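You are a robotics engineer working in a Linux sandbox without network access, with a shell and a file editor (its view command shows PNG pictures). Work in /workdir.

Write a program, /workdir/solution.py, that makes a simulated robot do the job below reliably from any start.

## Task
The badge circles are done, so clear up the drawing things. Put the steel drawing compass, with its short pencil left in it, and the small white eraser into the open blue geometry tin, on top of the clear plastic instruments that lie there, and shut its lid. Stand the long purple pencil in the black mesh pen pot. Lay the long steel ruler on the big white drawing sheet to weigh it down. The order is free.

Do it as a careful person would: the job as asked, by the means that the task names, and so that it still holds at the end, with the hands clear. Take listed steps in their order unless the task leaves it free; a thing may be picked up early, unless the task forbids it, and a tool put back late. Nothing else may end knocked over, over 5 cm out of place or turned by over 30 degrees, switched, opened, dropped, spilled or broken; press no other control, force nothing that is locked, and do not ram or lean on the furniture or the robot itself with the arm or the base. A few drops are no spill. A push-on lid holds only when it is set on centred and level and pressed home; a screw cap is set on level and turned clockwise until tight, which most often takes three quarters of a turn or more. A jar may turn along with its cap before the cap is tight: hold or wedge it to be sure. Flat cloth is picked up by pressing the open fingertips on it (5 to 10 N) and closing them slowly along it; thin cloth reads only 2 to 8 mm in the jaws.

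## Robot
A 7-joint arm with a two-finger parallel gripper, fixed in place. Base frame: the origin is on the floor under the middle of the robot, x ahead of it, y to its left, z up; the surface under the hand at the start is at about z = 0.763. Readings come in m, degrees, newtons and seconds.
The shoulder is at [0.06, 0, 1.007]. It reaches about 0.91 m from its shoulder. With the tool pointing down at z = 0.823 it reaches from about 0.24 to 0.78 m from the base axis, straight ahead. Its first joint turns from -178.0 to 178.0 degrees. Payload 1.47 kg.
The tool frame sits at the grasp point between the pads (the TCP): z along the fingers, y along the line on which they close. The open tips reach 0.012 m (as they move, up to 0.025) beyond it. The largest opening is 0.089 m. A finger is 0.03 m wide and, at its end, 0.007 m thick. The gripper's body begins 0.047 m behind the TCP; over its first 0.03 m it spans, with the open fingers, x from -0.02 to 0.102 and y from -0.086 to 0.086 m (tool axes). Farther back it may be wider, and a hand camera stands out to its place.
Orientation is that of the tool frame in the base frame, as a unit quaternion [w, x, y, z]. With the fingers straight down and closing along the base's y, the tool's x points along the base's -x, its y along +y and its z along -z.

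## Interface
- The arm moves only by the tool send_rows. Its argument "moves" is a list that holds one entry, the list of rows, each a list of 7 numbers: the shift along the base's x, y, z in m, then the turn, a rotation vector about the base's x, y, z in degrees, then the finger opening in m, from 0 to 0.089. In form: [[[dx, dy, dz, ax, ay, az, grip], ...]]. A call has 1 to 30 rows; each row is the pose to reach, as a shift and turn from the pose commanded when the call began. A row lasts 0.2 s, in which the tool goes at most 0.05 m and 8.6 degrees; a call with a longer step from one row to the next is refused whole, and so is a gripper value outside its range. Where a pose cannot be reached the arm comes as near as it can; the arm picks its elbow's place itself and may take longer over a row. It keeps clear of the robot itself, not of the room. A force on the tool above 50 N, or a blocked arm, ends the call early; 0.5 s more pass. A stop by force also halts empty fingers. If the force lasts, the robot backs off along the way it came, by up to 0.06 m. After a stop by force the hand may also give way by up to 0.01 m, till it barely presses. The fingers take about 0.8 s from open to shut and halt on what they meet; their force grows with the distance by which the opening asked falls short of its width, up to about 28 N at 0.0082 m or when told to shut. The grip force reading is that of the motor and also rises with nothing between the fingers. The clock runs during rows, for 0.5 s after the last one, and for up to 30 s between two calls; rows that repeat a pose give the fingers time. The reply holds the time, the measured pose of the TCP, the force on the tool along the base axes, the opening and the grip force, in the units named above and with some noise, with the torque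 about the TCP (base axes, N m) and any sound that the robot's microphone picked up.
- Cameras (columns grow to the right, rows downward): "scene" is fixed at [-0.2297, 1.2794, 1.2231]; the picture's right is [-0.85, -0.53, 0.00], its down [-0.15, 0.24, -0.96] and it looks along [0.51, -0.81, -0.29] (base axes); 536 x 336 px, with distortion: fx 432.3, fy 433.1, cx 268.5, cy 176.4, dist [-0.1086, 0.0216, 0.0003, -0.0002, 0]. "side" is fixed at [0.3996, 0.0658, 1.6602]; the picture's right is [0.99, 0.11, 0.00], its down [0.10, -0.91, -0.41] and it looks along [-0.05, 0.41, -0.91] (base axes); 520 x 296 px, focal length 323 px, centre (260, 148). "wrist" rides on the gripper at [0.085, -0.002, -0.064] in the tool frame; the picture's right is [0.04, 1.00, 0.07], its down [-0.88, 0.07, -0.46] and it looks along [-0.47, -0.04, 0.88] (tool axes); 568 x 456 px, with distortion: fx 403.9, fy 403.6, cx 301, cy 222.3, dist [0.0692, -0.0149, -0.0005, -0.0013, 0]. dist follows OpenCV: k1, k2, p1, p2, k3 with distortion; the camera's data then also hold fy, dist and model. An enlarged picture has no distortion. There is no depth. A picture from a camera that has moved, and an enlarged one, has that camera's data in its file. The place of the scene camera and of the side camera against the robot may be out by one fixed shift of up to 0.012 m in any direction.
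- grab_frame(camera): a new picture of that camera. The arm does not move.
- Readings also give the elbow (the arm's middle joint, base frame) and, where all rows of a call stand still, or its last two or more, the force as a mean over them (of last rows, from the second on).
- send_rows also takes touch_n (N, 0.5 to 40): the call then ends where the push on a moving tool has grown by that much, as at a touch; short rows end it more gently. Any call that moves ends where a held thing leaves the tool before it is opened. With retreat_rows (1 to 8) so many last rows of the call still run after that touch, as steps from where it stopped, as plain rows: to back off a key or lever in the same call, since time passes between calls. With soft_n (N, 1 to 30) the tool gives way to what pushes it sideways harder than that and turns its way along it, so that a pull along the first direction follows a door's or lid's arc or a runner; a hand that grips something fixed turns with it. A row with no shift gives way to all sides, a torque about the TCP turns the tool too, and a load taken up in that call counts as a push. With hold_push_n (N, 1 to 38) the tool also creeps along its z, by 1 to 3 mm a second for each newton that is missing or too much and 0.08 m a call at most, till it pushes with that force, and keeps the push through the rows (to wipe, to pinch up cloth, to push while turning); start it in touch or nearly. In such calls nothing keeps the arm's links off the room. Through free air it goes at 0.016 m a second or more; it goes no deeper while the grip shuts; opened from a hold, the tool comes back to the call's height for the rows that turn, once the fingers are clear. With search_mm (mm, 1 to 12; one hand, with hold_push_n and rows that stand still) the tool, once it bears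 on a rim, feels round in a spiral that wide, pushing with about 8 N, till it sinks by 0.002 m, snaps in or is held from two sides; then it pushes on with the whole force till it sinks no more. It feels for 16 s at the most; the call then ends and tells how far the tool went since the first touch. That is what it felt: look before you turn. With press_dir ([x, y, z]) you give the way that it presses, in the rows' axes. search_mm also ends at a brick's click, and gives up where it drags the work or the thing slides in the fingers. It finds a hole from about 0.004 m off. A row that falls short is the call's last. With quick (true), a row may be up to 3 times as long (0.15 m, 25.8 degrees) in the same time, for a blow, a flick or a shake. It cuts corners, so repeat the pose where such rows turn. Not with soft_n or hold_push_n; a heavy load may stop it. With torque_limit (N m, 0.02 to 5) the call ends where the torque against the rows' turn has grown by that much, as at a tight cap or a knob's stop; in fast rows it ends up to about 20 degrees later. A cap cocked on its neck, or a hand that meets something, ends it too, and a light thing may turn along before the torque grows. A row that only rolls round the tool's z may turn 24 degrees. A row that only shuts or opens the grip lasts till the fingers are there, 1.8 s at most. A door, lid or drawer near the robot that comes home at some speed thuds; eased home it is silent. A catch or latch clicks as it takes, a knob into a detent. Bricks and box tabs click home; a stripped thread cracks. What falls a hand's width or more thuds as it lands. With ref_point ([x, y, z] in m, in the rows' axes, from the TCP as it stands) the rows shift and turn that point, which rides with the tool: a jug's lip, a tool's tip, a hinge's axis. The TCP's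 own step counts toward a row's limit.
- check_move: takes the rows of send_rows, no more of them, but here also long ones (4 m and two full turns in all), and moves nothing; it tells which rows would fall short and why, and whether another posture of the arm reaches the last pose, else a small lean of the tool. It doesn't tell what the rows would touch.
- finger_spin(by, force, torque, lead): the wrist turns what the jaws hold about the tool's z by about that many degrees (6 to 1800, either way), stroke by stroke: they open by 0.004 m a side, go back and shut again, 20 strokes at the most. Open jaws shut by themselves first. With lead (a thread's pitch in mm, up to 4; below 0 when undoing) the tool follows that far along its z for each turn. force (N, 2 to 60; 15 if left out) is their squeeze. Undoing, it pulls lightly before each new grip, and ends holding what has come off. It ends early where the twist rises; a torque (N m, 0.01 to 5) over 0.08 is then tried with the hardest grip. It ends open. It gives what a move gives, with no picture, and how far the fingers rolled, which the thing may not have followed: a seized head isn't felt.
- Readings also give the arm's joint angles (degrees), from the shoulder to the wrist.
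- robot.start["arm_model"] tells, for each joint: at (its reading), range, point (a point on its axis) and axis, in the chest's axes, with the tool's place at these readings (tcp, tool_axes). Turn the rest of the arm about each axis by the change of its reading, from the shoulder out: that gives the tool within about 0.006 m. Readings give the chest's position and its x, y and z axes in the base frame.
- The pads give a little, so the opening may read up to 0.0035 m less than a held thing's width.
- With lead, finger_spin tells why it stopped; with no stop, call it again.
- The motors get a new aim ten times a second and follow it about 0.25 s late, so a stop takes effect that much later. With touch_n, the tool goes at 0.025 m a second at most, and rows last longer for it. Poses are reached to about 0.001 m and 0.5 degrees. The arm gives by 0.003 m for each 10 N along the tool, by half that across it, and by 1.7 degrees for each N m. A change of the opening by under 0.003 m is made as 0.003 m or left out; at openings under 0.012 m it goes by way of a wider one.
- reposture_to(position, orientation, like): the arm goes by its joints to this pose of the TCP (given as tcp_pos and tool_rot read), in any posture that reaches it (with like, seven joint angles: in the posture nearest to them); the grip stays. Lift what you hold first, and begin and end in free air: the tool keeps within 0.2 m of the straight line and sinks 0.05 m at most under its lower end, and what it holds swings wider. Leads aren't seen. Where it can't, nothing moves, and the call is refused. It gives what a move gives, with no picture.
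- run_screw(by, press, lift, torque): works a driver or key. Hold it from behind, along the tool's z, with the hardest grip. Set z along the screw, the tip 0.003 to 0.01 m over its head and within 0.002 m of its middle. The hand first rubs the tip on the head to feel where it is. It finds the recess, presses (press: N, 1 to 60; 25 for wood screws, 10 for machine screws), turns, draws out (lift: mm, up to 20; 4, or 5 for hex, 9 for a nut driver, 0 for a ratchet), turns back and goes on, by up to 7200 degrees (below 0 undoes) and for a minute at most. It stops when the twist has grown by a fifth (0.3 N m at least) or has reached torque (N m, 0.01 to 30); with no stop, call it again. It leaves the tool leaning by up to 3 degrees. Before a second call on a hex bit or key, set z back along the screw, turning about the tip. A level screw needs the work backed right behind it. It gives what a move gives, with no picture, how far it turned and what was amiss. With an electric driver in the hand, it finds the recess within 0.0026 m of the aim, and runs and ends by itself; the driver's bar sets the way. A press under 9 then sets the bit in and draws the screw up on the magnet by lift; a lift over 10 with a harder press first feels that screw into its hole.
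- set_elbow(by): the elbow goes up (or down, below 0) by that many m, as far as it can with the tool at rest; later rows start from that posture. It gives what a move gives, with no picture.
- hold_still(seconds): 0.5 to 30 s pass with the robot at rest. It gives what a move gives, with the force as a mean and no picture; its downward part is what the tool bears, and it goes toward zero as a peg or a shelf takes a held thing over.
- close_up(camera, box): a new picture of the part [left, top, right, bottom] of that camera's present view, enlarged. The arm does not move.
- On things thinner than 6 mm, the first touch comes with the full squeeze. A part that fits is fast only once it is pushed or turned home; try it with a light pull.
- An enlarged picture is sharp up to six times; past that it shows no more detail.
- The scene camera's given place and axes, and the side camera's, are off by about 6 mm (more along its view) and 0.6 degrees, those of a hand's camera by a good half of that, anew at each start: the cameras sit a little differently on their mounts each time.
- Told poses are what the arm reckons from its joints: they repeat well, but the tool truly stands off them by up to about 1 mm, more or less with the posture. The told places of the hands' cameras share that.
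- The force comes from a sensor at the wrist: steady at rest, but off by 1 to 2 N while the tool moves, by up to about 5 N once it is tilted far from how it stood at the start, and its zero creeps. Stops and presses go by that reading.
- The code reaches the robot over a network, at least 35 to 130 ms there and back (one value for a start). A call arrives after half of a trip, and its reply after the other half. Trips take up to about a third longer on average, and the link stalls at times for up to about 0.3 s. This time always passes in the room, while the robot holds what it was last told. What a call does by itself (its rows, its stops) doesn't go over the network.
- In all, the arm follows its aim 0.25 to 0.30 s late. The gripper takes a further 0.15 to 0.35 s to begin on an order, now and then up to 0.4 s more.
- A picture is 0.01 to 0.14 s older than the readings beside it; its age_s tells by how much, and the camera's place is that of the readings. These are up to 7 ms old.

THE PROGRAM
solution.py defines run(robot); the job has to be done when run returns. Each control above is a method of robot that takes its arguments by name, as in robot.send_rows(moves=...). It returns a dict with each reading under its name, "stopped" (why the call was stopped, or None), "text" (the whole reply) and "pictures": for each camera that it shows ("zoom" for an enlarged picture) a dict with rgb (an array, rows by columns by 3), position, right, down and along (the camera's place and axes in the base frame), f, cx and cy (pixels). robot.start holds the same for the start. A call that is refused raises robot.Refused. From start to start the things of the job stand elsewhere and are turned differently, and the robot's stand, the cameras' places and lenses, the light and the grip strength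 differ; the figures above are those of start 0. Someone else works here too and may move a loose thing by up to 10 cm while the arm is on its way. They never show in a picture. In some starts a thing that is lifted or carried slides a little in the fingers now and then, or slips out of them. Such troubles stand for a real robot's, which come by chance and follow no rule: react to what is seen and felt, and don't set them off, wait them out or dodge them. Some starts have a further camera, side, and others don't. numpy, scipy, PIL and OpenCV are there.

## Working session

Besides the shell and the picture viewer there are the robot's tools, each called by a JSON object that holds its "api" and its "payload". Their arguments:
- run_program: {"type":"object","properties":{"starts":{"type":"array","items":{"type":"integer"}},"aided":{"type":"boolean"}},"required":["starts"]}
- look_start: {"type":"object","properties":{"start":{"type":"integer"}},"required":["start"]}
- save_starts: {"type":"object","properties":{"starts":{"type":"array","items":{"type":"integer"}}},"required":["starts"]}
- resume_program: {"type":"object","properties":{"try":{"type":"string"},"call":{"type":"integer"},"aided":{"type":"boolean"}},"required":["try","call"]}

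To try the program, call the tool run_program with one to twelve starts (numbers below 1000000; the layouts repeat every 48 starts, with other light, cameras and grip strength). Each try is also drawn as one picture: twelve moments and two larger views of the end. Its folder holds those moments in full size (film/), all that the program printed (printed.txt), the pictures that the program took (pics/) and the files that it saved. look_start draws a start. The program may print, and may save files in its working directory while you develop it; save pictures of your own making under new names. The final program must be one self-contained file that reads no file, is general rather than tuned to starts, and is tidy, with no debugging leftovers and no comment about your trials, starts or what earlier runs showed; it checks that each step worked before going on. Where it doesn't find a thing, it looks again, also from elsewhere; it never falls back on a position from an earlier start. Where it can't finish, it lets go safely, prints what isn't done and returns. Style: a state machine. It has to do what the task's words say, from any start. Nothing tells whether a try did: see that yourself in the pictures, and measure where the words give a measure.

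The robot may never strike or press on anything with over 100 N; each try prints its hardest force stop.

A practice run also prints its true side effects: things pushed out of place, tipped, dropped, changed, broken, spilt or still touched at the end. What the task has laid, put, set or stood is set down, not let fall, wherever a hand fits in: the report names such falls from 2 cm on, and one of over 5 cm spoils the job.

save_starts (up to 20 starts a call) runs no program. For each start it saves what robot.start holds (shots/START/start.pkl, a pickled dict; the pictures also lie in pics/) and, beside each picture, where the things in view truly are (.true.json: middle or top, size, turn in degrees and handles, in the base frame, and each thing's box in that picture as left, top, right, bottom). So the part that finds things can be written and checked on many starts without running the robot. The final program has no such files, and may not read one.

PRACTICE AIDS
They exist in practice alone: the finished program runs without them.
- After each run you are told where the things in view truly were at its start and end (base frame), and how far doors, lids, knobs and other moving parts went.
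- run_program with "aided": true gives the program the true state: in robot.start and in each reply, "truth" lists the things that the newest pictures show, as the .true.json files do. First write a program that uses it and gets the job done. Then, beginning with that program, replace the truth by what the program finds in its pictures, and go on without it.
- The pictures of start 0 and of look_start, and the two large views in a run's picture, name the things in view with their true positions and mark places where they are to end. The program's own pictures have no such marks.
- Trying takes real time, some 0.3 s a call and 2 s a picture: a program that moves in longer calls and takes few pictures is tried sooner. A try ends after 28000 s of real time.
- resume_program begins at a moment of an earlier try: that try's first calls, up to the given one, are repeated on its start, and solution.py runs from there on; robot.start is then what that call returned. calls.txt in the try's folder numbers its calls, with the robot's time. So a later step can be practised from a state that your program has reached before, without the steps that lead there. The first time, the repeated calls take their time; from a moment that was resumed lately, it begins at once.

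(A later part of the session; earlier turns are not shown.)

View /workdir/tmp/m.png

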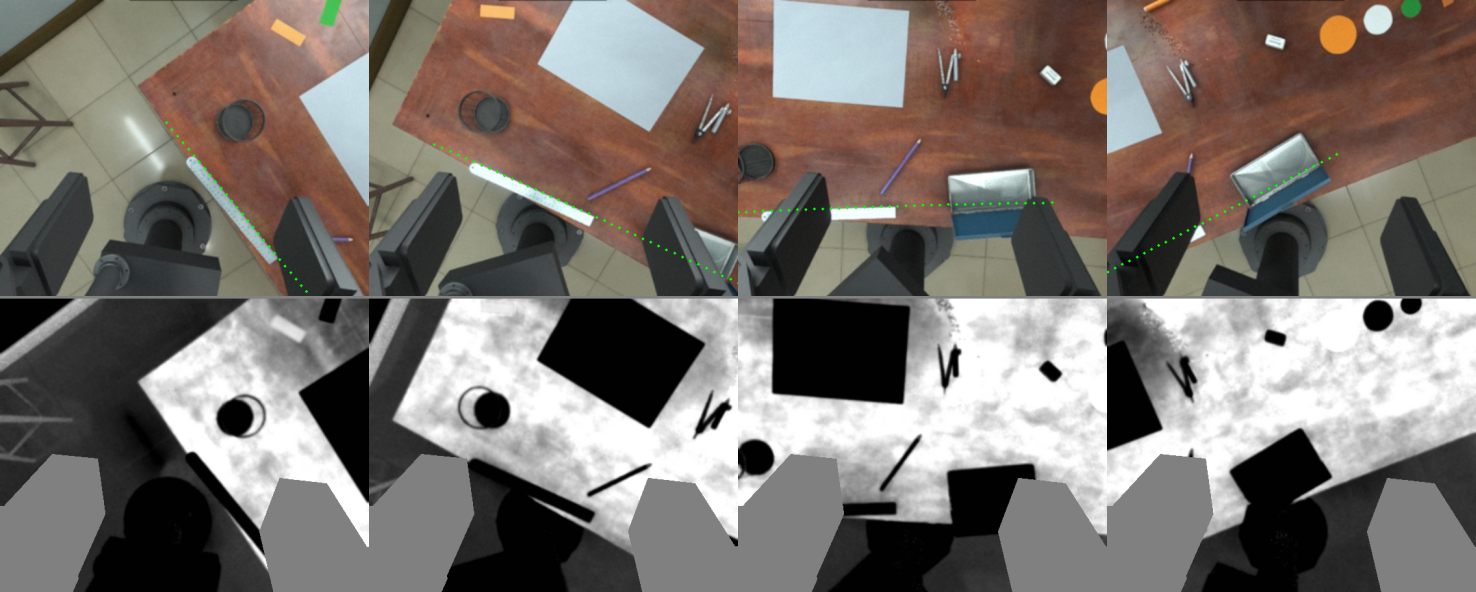

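```bash
cd /workdir && ls && wc -l src/*.py
```

```text
__pycache__
build.sh
dev
exp
log.txt
pics
runs
shots
solution.py
src
src_bak_035
src_bak_041
src_old
start0
tmp
tools
  172 src/a_base.py
  412 src/b_vision.py
  127 src/c_arm.py
  353 src/d_desk.py
  444 src/e_job.py
 1508 total
```

```bash
cd /workdir && cat src/a_base.py src/b_vision.py
```

```text
"""Clears up the drawing things on the desk.

The compass and the eraser go into the geometry tin and its lid is shut, the
long pencil is stood in the pen pot, and the steel ruler is laid on the sheet.
Things are found with the wrist camera, heights by touch.
Lengths are in metres and angles in degrees, in the base frame.
"""
import heapq
from collections import Counter, namedtuple
from contextlib import suppress
from itertools import combinations, product, takewhile

import cv2
import numpy as np
from scipy.ndimage import distance_transform_edt, map_coordinates, maximum_filter1d
from scipy.optimize import minimize
from scipy.spatial.transform import Rotation

UP = np.array([0.0, 0.0, 1.0])
SHOULDER = np.array([0.06, 0.0, 0.0])   # foot of the arm's first axis
ROUGH_DESK_Z = 0.763                    # only until the desk has been measured
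CAMERA = (0.085, 0.0, -0.064)           # about where it sits in the tool frame
FINGER_HALF_WIDTH = 0.015
WIDE_OPEN = 0.089
STRAIGHT_ELBOW = 23                     # reading of the fourth joint with the arm stretched
EMPTY = 0.00015                         # shut fingers read less than this

TIN_LENGTH, TIN_WIDTH, TIN_HEIGHT = 0.190, 0.088, 0.022
POT_RADIUS, POT_HEIGHT = 0.040, 0.098
RULER_LENGTH, RULER_WIDTH = 0.318, 0.026
SHEET_LENGTH, SHEET_WIDTH = 0.297, 0.210
PENCIL_LENGTH = 0.165


# ------------------------------------------------------------------ geometry

def unit(v):
    return np.asarray(v, float) / np.linalg.norm(v)


def flat(v):
    return np.array([v[0], v[1], 0.0])


def at_height(p, z):
    return np.array([p[0], p[1], z])


def cos(angle):
    return np.cos(np.radians(angle))


def sin(angle):
    return np.sin(np.radians(angle))


def heading(angle):
    return np.array([cos(angle), sin(angle), 0.0])


def bearing(v):
    return float(np.degrees(np.arctan2(v[1], v[0])))


def azimuth(p):
    return bearing(p - SHOULDER)


def distance(a, b):
    """Distance in the plane of the desk, for points or arrays of points."""
    return np.linalg.norm(np.subtract(a, b)[..., :2], axis=-1)


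def wrap(angle):
    return (angle + 180.0) % 360.0 - 180.0


def turn(axis, angle):
    return cv2.Rodrigues(unit(axis) * np.radians(angle))[0]


def tool(yaw, pitch=0.0):
    """Fingers down and the camera towards yaw; pitch swings the tips that way."""
    x = heading(yaw)
    return np.column_stack([x, np.cross(x, UP), -UP]) @ turn([0, 1, 0], pitch)


def outward_first(yaws, point):
    """The yaws, beginning with those that leave the wrist least twisted over a point."""
    return sorted(yaws, key=lambda yaw: abs(wrap(yaw - azimuth(point))))


def tip_reach(opening):
    """How far the fingertips reach past the TCP; their links swing on an arc."""
    return np.sqrt(0.055 ** 2 - (opening / 2 - 0.009) ** 2) - 0.030


def lattice(xs, ys, zs):
    return np.array(list(product(xs, ys, zs)), float)


def slab(length, width):
    """Signed distance from a rectangle."""
    return lambda x, y: np.maximum(np.abs(x) - length / 2, np.abs(y) - width / 2)


class Place:
    """Where a thing lies on the desk and, if it was seen, how well its shape fitted."""

    def __init__(self, at, yaw, shape=None, score=0.0, seen=1.0):
        self.at, self.yaw = np.asarray(at, float), yaw
        self.shape, self.score, self.seen = shape, score, seen
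        self.along, self.across = heading(yaw), heading(yaw + 90)
        self.axes = np.array([self.along, self.across, UP])

    def world(self, points):
        return self.at + np.asarray(points, float) @ self.axes

    def local(self, points):
        return (np.asarray(points, float) - self.at) @ self.axes.T

    def outside(self, points, length, width):
        """How far the points lie outside a rectangle at this place; below zero within it."""
        return slab(length, width)(*np.moveaxis(self.local(points), -1, 0)[:2])

    def body(self):
        """Points just inside the thing's outline."""
        layer = self.shape.layers[0]
        return self.world(layer.points[layer.weights > 0])


class Pose(namedtuple("Pose", "tcp axes")):
    """A pose of the tool; the columns of axes are its x, y and z."""

    def world(self, points):
        return self.tcp + np.asarray(points, float) @ self.axes.T

    def local(self, points):
        return (np.asarray(points, float) - self.tcp) @ self.axes

    def shifted(self, shift):
        return Pose(self.tcp + shift, self.axes)

    def raised(self, height):
        return self.shifted(UP * height)

    def turned(self, centre, axis, angle):
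        rotation = turn(axis, angle)
        return Pose(centre + rotation @ (self.tcp - centre), rotation @ self.axes)

    def carried(self, start, goal):
        """The pose that goes along with a thing from one place to another."""
        return self.turned(start.at, UP, goal.yaw - start.yaw).shifted(goal.at - start.at)


def pose_with(tool_point, point, axes):
    """The pose with these axes that puts a point of the tool at a point of the room."""
    return Pose(point - axes @ np.asarray(tool_point, float), axes)


class Setback(Exception):
    """A step did not go as it should."""


class Stuck(Setback):
    """The arm stopped short of a pose although it met nothing."""


class Moved(Setback):
    """A thing is no longer where it was seen."""


# -------------------------------------------------------------------- vision

def ramp(value, low, high):
    return np.clip((value - low) / (high - low), 0.0, 1.0).astype(np.float32)


def blur(image, sigma):
    return cv2.GaussianBlur(image, (0, 0), sigma)


class Optics:
    """What has been measured of the wrist camera and of the desk under it."""

    def __init__(self):
        self.shift = np.zeros(3)    # error of the camera's place, in its own axes
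        self.twist = np.zeros(3)    # error of its axes, as a rotation vector
        self.white = np.ones(3, np.float32)
        self.desk_z = ROUGH_DESK_Z


class View:
    """A picture of the wrist camera, with its geometry and its colour cues."""

    def __init__(self, picture, optics, pose, opening):
        self.rgb, self.optics = picture["rgb"], optics
        self.told_place = np.array(picture["position"], float)
        self.told_axes = np.array([picture[k] for k in ("right", "down", "along")], float)
        self.focal = np.array([picture["f"], picture.get("fy", picture["f"])])
        self.centre = np.array([picture["cx"], picture["cy"]])
        self.dist = np.array(picture.get("dist", np.zeros(5)), float)
        self.valid = np.ones(self.rgb.shape[:2], np.float32)
        self.valid[:4] = 0
        self._cues = self._cues_white = None
        gap, tip = opening / 2, tip_reach(opening)
        pad = lattice((-0.018, 0.018), (gap - 0.004, gap + 0.016), (tip - 0.04, tip + 0.004))
        link = lattice((-0.02, 0.02), (gap - 0.004, gap + 0.045), (tip - 0.06, tip - 0.028))
        for part, side in product((pad, link), (-1, 1)):
            self.valid[self.silhouette(pose.world(part * [1, side, 1]))] = 0

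    def camera(self):
        axes = cv2.Rodrigues(self.optics.twist)[0] @ self.told_axes
        return self.told_place + self.optics.shift @ self.told_axes, axes

    def project(self, points):
        place, axes = self.camera()
        local = (points - place) @ axes.T
        xy = np.clip(local[..., :2] / np.maximum(local[..., 2:], 1e-3), -1.1, 1.1)
        x, y = xy[..., 0], xy[..., 1]
        k1, k2, p1, p2, k3 = self.dist
        r2 = x * x + y * y
        gain = 1 + r2 * (k1 + r2 * (k2 + r2 * k3))
        bent = np.stack([x * gain + 2 * p1 * x * y + p2 * (r2 + 2 * x * x),
                         y * gain + 2 * p2 * x * y + p1 * (r2 + 2 * y * y)], axis=-1)
        return bent * self.focal + self.centre

    def on_desk(self, pixels):
        """The points of the desk's plane that these pixels show."""
        place, axes = self.camera()
        bent = ((pixels - self.centre) / self.focal).reshape(-1, 1, 2)
        xy = cv2.undistortPoints(bent, np.eye(3), self.dist).reshape(-1, 2)
        rays = np.column_stack([xy, np.ones(len(xy))]) @ axes
        return place + rays * (self.optics.desk_z - place[2]) / rays[:, 2:]

    def silhouette(self, points):
        mask = np.zeros(self.valid.shape, np.uint8)
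        hull = cv2.convexHull(np.round(self.project(points) * 8).astype(np.int32))
        return cv2.fillConvexPoly(mask, hull, 1, shift=3) > 0

    def plan(self, image, grid):
        """The image redrawn on a grid of points."""
        return cv2.remap(image, self.project(grid).astype(np.float32), None, cv2.INTER_LINEAR)

    def cue(self, name):
        """Two channels: +1 where the cue holds, -1 where not, 0 where unseen; and what is seen."""
        if self._cues_white is not self.optics.white:
            self._cues_white = self.optics.white
            self._cues = {key: np.dstack([blur(2 * value - 1, 0.8) * self.valid, self.valid])
                          for key, value in self._colour_cues().items()}
        return self._cues[name]

    def mark_changes(self, tin, earlier, tin_then):
        """Within the shiny tin, only what is new since an earlier view counts as a thing."""
        pixels = np.indices(self.valid.shape)[::-1].reshape(2, -1).T
        then = tin_then.world(tin.local(self.on_desk(pixels))).reshape(self.rgb.shape)
        new, old = (np.log(blur(rgb.astype(np.float32), 0.8) + 15)
                    for rgb in (self.rgb, earlier.plan(earlier.rgb, then)))
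        within = self.silhouette(tin.world(lattice((-1, 1), (-1, 1), (0, 1))
                                           * [TIN_LENGTH / 2, TIN_WIDTH / 2, TIN_HEIGHT]))
        shading = cv2.medianBlur(np.clip(128 + 100 * (new - old), 0, 255).astype(np.uint8), 51)
        new -= (shading - 127.5) / 100
        lighter, darker = new - cv2.dilate(old, None), cv2.erode(old, None) - new
        change = np.maximum(ramp(lighter, 0.01, 0.09), ramp(darker, 0.18, 0.35)).max(axis=2)
        change = cv2.morphologyEx(change, cv2.MORPH_CLOSE, np.ones((3, 3), np.uint8))
        for name in ("thing", "bright"):
            self.cue(name)[within, 0] = ((2 * change - 1) * self.valid)[within]

    def _colour_cues(self):
        pixels_per_m = self.focal[0] / max(self.told_place[2] - self.optics.desk_z, 0.15)
        rgb = blur(self.rgb.astype(np.float32), 0.7)
        burnt = ramp(rgb.min(axis=2, keepdims=True), 225, 250)
        red, green, blue = np.moveaxis(rgb / (self.optics.white * (1 - burnt) + burnt), 2, 0)
        light = (red + green + blue) / 3 + 6
        redness = (red - (green + blue) / 2) / light

        # Glare pales the wood, so redness counts against that of the wood nearby.
        span, wide = (np.ones((int(size * pixels_per_m) | 1,) * 2, np.uint8)
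                      for size in (0.045, 0.11))
        usual = np.maximum(cv2.morphologyEx(blur(redness, 2), cv2.MORPH_CLOSE, span),
                           cv2.morphologyEx(blur(redness, 2), cv2.MORPH_CLOSE, wide) * 0.75)
        not_wood = ramp(redness / np.clip(usual, 0.22, 0.6), 0.8, 0.3)
        wood = (1 - not_wood) * self.valid + 1e-4
        wood_red = blur(red * wood, 25) / blur(wood, 25)

        # On broad grey ground, such as paper or tin, a thing shows by its shade.
        broad = cv2.morphologyEx(cv2.medianBlur(not_wood, 5), cv2.MORPH_OPEN, span)
        ground = cv2.medianBlur(self.rgb, int(0.08 * pixels_per_m) | 1)
        odd = ramp(np.abs(np.log((rgb + 6) / (ground + 6.0))).max(axis=2), 0.05, 0.15)
        purple = np.minimum(ramp((blue - green) / light, 0.14, 0.28),
                            ramp((red - green) / light, -0.04, 0.02))

        # Steel is paler than the wood, the tin and most of what shows beyond the desk's edge.
        paler = cv2.morphologyEx(np.log(np.minimum(1.3 * red, blue) + 25), cv2.MORPH_TOPHAT, span)
        paler = ramp(paler, 0.15, np.maximum(0.7 * cv2.dilate(paler, span), 0.3))

        # The white print on the tin's lid counts as part of its blue paint.
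        paint = ramp(np.minimum(blue - red, 2.5 * (green - red)) / light, 0.2, 0.45)
        return {"not_wood": not_wood,
                "steel": paler * ramp(redness, 0.4, 0.2),
                "thing": not_wood * np.maximum.reduce([ramp(broad, 0.7, 0.4), odd, purple]),
                "red": ramp(redness, 0.1, 0.7),
                "bright": ramp(green / wood_red, 0.6, 0.9),
                "black": not_wood * ramp(red / wood_red, 1.15, 0.85) * ramp(redness, -0.3, -0.15),
                "blue": cv2.morphologyEx(paint, cv2.MORPH_CLOSE, np.ones((13, 13), np.uint8)),
                "purple": purple}


def desk_grid(middle, half, step):
    offsets = np.arange(-half, half + step / 2, step)
    x, y = np.meshgrid(offsets, offsets)
    return middle + np.stack([x, y, np.zeros_like(x)], axis=-1)


def mosaic(views, cue, grid):
    """A cue on a grid of points, averaged over the views, and which of the points are seen."""
    total, count = np.moveaxis(sum(view.plan(view.cue(cue), grid) for view in views), 2, 0)
    return total / np.maximum(count, 1), np.minimum(count, 1)


def match_grain(first, second):
    """Pairs of pixels at which two views show the same spot of the desk's grain."""
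    step, half, reach = 0.001, 24, 46
    middle = at_height((first.told_place + second.told_place) / 2, first.optics.desk_z)
    grid = desk_grid(middle, 0.32, step)
    plans, usable = [], np.zeros(grid.shape[:2], bool)
    usable[reach:-reach, reach:-reach] = True
    for view in (first, second):
        grey = view.plan(np.log(view.rgb.astype(np.float32).mean(axis=2) + 10), grid)
        plans.append(np.clip(blur(grey, 1.2) - blur(grey, 4), -0.06, 0.06))
        nearby = cv2.blur(view.plan(view.cue("not_wood"), grid), (2 * half + 11,) * 2)
        usable &= (nearby[..., 0] < -0.8) & (nearby[..., 1] > 0.999)
    here, there = [], []
    for row, col in np.argwhere(usable[::half, ::half]) * half:
        patch = plans[0][row - half:row + half + 1, col - half:col + half + 1]
        window = plans[1][row - reach:row + reach + 1, col - reach:col + reach + 1]
        likeness = cv2.matchTemplate(window, patch, cv2.TM_CCOEFF_NORMED)
        peak = np.maximum(likeness - 0.8 * likeness.max(), 0)
        if likeness.max() > 0.5 and np.count_nonzero(peak) < 25:
            dy, dx = (np.indices(peak.shape) * peak).sum(axis=(1, 2)) / peak.sum() - reach + half
            here.append(grid[row, col])
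            there.append(grid[row, col] + [dx * step, dy * step, 0])
    return (first.project(np.reshape(here, (-1, 3))),
            second.project(np.reshape(there, (-1, 3))))


def calibrate(optics, views, height_doubt):
    """Corrects the camera's mount and the desk's height so that the views agree."""
    pairs = [(i, j, *match_grain(views[i], views[j]))
             for i, j in combinations(range(len(views)), 2)]
    pairs = [pair for pair in pairs if len(pair[2])]
    if not pairs:
        return
    rough_z, noise = optics.desk_z, 0.0005
    doubt = np.array([0.003, 0.003, 0.005, 0.006, 0.006, 0.006, height_doubt]
                     + [0.0003] * 2 * len(views))

    def gaps(x):
        error = x * doubt
        optics.shift, optics.twist, optics.desk_z = error[:3], error[3:6], rough_z + error[6]
        arm = error[7:].reshape(-1, 2)
        return np.concatenate([(views[i].on_desk(here) - views[j].on_desk(there))[:, :2]
                               + arm[i] - arm[j] for i, j, here, there in pairs]) / noise

    x, nudges = np.zeros(len(doubt)), np.eye(len(doubt))
    for tolerance in (16, 8, 4, 2, 1, 1):
        gap = gaps(x)
        slopes = np.array([(gaps(x + 0.1 * nudge) - gap).ravel() / 0.1 for nudge in nudges])
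        weighted = slopes / np.repeat(1 + (gap ** 2).sum(axis=1) / tolerance ** 2, 2)
        x -= np.linalg.solve(weighted @ slopes.T + nudges, weighted @ gap.ravel() + x)
    gaps(x)


Layer = namedtuple("Layer", "cue points weights")
Shape = namedtuple("Shape", "layers period")    # period: the turn after which it looks the same


def rods(*parts):
    """Signed distance from round-ended rods, each (x0, y0, x1, y1, radius) in mm."""
    def gap(x, y):
        gaps = []
        for x0, y0, x1, y1, radius in np.array(parts) / 1000:
            dx, dy = x1 - x0, y1 - y0
            t = np.clip(((x - x0) * dx + (y - y0) * dy) / (dx * dx + dy * dy + 1e-12), 0, 1)
            gaps.append(np.hypot(x - x0 - t * dx, y - y0 - t * dy) - radius)
        return np.min(gaps, axis=0)
    return gap


def outline(cue, gap, height, band=0.004, inside=1.0, outside=-1.0, where=None):
    """Points on both sides of an outline, weighted by what the cue should be there."""
    grid = desk_grid(UP * height, 0.18, 0.0007).reshape(-1, 3)
    if where:
        grid = grid[where(grid[:, 0], grid[:, 1])]
    gaps = gap(grid[:, 0], grid[:, 1])
    points, weights = [], []
    for weight, chosen in ((inside, (gaps < 0) & (gaps > -band)),
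                           (outside, (gaps > 0.0007) & (gaps < band + 0.0007))):
        if weight:
            some = np.random.default_rng(0).permutation(grid[chosen])[:900]
            points.append(some)
            weights.append(np.full(len(some), weight / len(some)))
    return Layer(cue, np.concatenate(points), np.concatenate(weights))


def compass_shape(side):
    """The compass from its pivot, points towards +x and its short pencil on that side of y."""
    gap = rods((-21, 0, -8, 0, 2.5), (-1, 0, 1, 0, 8), (0, 0, 80, -16.5, 1.9),
               (0, 0, 70, 14.3, 2.1), (22, 24.3, 76, 20.4, 3.8), (69, 29, 75, 29, 3))
    return Shape([outline("thing", lambda x, y: gap(x, side * y), 0.006)], 360)


def ruler_shape(cue):
    gap = slab(RULER_LENGTH, RULER_WIDTH)
    ends = outline(cue, gap, 0.001, 0.006, 0.25, -0.25, lambda x, y: np.abs(y) < 0.006)
    return Shape([outline(cue, gap, 0.001), ends], 180)


def pot_rim(x, y):
    return np.abs(np.hypot(x, y) - POT_RADIUS + 0.0015) - 0.0018


def pot_floor(x, y):
    return np.hypot(x, y) - POT_RADIUS + 0.001


def raised_lid(x, y):
    return slab(TIN_LENGTH, 0.006)(x, y - 0.049)


COMPASSES = [compass_shape(-1), compass_shape(1)]
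ERASER = Shape([outline("thing", slab(0.040, 0.020), 0.009, band=0.006),
                outline("thing", slab(0.040, 0.020), 0.009, 0.006, 0.5, -0.5,
                        lambda x, y: np.abs(y) < 0.004),
                outline("bright", slab(0.040, 0.020), 0.009, 0.006, 0.6, -0.6)], 180)
PENCIL = Shape([outline("purple", slab(PENCIL_LENGTH - 0.016, 0.0075), 0.004)], 180)
RULER, RULER_ON_PAPER = ruler_shape("steel"), ruler_shape("thing")
RULER_PIECE = Shape([outline("thing", slab(RULER_LENGTH, RULER_WIDTH), 0.001,
                             where=lambda x, y: np.abs(x) < 0.06)], 180)
SHEET = Shape([outline("not_wood", slab(SHEET_LENGTH, SHEET_WIDTH), 0.0, 0.008),
               outline("bright", slab(SHEET_LENGTH, SHEET_WIDTH), 0.0, 0.1, 0.5, 0)], 180)
POT = Shape([outline("not_wood", pot_rim, POT_HEIGHT, 0.003,
                     where=lambda x, y: np.hypot(x, y) > POT_RADIUS - 0.003),
             outline("not_wood", pot_floor, 0.006, 0.006, 0.6, -0.6),
             outline("black", pot_floor, 0.006, 0.04, 0.7, 0)], 0)
# The tin's hinge runs along its +y side.
TIN = Shape([outline("not_wood", slab(TIN_LENGTH, TIN_WIDTH), TIN_HEIGHT,
                     where=lambda x, y: y < 0.03),
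             outline("blue", slab(TIN_LENGTH, TIN_WIDTH), TIN_HEIGHT, 0.03, -0.3, 0,
                     lambda x, y: y < 0.02),
             outline("blue", raised_lid, 0.05, inside=0.3, outside=0),
             outline("bright", raised_lid, 0.05, inside=-0.4, outside=0)], 360)
SHUT_TIN = Shape([outline("blue", slab(TIN_LENGTH + 0.003, TIN_WIDTH + 0.003),
                          TIN_HEIGHT + 0.002)], 180)


def fit(views, guess):
    """The best place for a shape close to a guess."""
    layers = guess.shape.layers
    whole = sum(np.abs(layer.weights).sum() for layer in layers)

    def moved(x):
        place = Place(guess.at + flat(x) * 0.003, guess.yaw + 2 * x[2], guess.shape, seen=0.0)
        for layer in layers:
            cue, seen = mosaic(views, layer.cue, place.world(layer.points[None]))
            place.score += cue[0] @ layer.weights / whole
            place.seen += seen[0] @ np.abs(layer.weights) / whole
        return place

    options = {"initial_simplex": np.vstack([np.zeros(3), np.eye(3)]), "xatol": 0.04, "fatol": 1e-3}
    return moved(minimize(lambda x: -moved(x).score, np.zeros(3), method="Nelder-Mead",
                          options=options).x)


def search(views, shape, middle, radius, where):
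    """The best place for a shape within a radius of a point, at any turn."""
    size = max(np.hypot(*layer.points[:, :2].T).max() for layer in shape.layers)
    step = 0.002 if size < 0.1 else 0.003
    half = int(size / step) + 2
    grid = desk_grid(middle, radius + size, step)
    plans = [mosaic(views, cue, grid + UP * points[0, 2])[0] for cue, points, _ in shape.layers]
    allowed = (distance(grid, middle) <= radius) & where(grid)
    guesses = []
    for yaw in np.arange(0, max(shape.period, 1), min(10, np.degrees(2.2 * step / size))):
        score = np.zeros(allowed.shape, np.float32)
        for layer, plan in zip(shape.layers, plans):
            cells = np.round(Place(np.zeros(3), yaw).world(layer.points) / step).astype(int) + half
            kernel = np.zeros((2 * half + 1,) * 2, np.float32)
            np.add.at(kernel, (cells[:, 1], cells[:, 0]), layer.weights)
            score += cv2.filter2D(plan, -1, kernel, borderType=cv2.BORDER_CONSTANT)
        _, top, _, (col, row) = cv2.minMaxLoc(score, allowed.astype(np.uint8))
        guesses.append(Place(grid[row, col], yaw, shape, top))
    guesses.sort(key=lambda place: -place.score)
    return best_of(fit(views, guess) for guess in guesses[:3])


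def best_of(places):
    return max(places, key=lambda place: place.score)


def lid_point(tin, angle, out, proud=0.0, along=0.0):
    """A point of the lid at an opening angle: out from the hinge and proud of its outside."""
    return tin.world([along, TIN_WIDTH / 2 + 0.001 - out * cos(angle) + proud * sin(angle),
                      TIN_HEIGHT + out * sin(angle) + proud * cos(angle)])


def lid_angle(view, tin):
    """The opening angle at which the lid best covers what is blue."""
    def cover(angle):
        corners = lattice((0, TIN_WIDTH + 0.003), (-0.007, 0.002),
                          (-TIN_LENGTH / 2, TIN_LENGTH / 2))
        return blue[view.silhouette(np.array([lid_point(tin, angle, *c) for c in corners]))].sum()

    blue = view.cue("blue")[..., 0]
    return max(range(0, 121), key=cover)


def rim_hides_pencil(view, pot):
    """Whether the pot's rim, seen from the side, passes in front of the pencil."""
    offsets, heights = np.arange(-0.02, 0.02, 0.0005), POT_HEIGHT + np.arange(-0.009, 0.004, 0.001)
    wall = Place(pot.at, bearing(view.told_place - pot.at))
    rim = wall.world(lattice([POT_RADIUS], offsets, heights)).reshape(len(offsets), -1, 3)
    return view.plan(view.cue("purple"), rim)[..., 0].max(axis=0).min() < -0.5


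def lengthwise_misfit(view, ruler, edge):
    """Over what length of the desk the ruler is missing from its place or shows past its ends."""
    offsets = np.arange(-0.2, 0.2, 0.001)
    line = ruler.world(lattice(offsets, [0], [0.001]))[None]
    not_wood, steel = (mosaic([view], cue, line)[0] for cue in ("not_wood", "steel"))
    wrong = np.where(np.abs(offsets) < RULER_LENGTH / 2, np.maximum(not_wood, steel) < -0.5,
                     np.minimum(not_wood, steel) > 0.5)
    return 0.001 * np.count_nonzero(wrong & (edge.local(line)[..., 0] > 0))


def paper_colour(views, sheet):
    """The camera's colour cast, as the least burnt part of the white sheet shows it."""
    grid = desk_grid(sheet.at, 0.075, 0.002)
    paper = np.concatenate([view.plan(view.rgb, grid)[view.plan(view.valid, grid) > 0.99]
                            for view in views])
    colour = np.percentile(paper, 25, axis=0) + 1 if len(paper) else np.ones(3)
    return (colour / colour.mean()).astype(np.float32)


def desk_edge(views, desk_z):
    """The desk's near edge: the line at which the wood begins."""
    step = 0.001
    depths, offsets = np.arange(0.1, 0.55, step), np.arange(-0.4, 0.4, 0.008)
    cells = lattice(depths, offsets, [0]).reshape(len(depths), -1, 3)

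    def sharpest_step(yaw):
        cue, seen = mosaic(views, "red", Place(UP * desk_z, yaw).world(cells))
        red = (cue + seen).sum(axis=1) / (2 * np.maximum(seen.sum(axis=1), 30))
        # No wood may show in a broad band on the robot's side of the edge.
        band = np.lib.stride_tricks.sliding_window_view(red, 70)
        rise = band[:, 64:].mean(axis=1) - band[:, :63].max(axis=1)
        halfway = (band[rise.argmax(), 64:].mean() + band[rise.argmax(), :55].mean()) / 2
        depth = depths[rise.argmax() + np.argmax(band[rise.argmax()] > halfway)]
        return Place(UP * desk_z + heading(yaw) * depth, yaw, score=rise.max())

    ahead = bearing(sum(view.told_place for view in views))
    rough = best_of(map(sharpest_step, ahead + np.arange(-75, 76, 1.5)))
    return best_of(map(sharpest_step, rough.yaw + np.arange(-1.2, 1.3, 0.2)))


class Room:
    """A map of the desk that tells how far a point is from anything but bare wood."""

    STEP = 0.003

    def __init__(self, views, edge, ruler=None):
        """A ruler, if given, is left out of the map, as is the air before the edge."""
        self.grid = desk_grid(edge.at, 0.75, self.STEP)
        taken = np.all([mosaic([view], "not_wood", self.grid)[0] >= 0 for view in views], axis=0)
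        taken &= edge.local(self.grid)[..., 0] > 0.005
        if ruler:
            taken &= ruler.outside(self.grid, RULER_LENGTH, RULER_WIDTH) > 0.005
        self.gaps = distance_transform_edt(~taken) * self.STEP

    def around(self, points):
        cells = (points - self.grid[0, 0])[..., 1::-1] / self.STEP
        return map_coordinates(self.gaps, np.moveaxis(cells, -1, 0), order=1)
```

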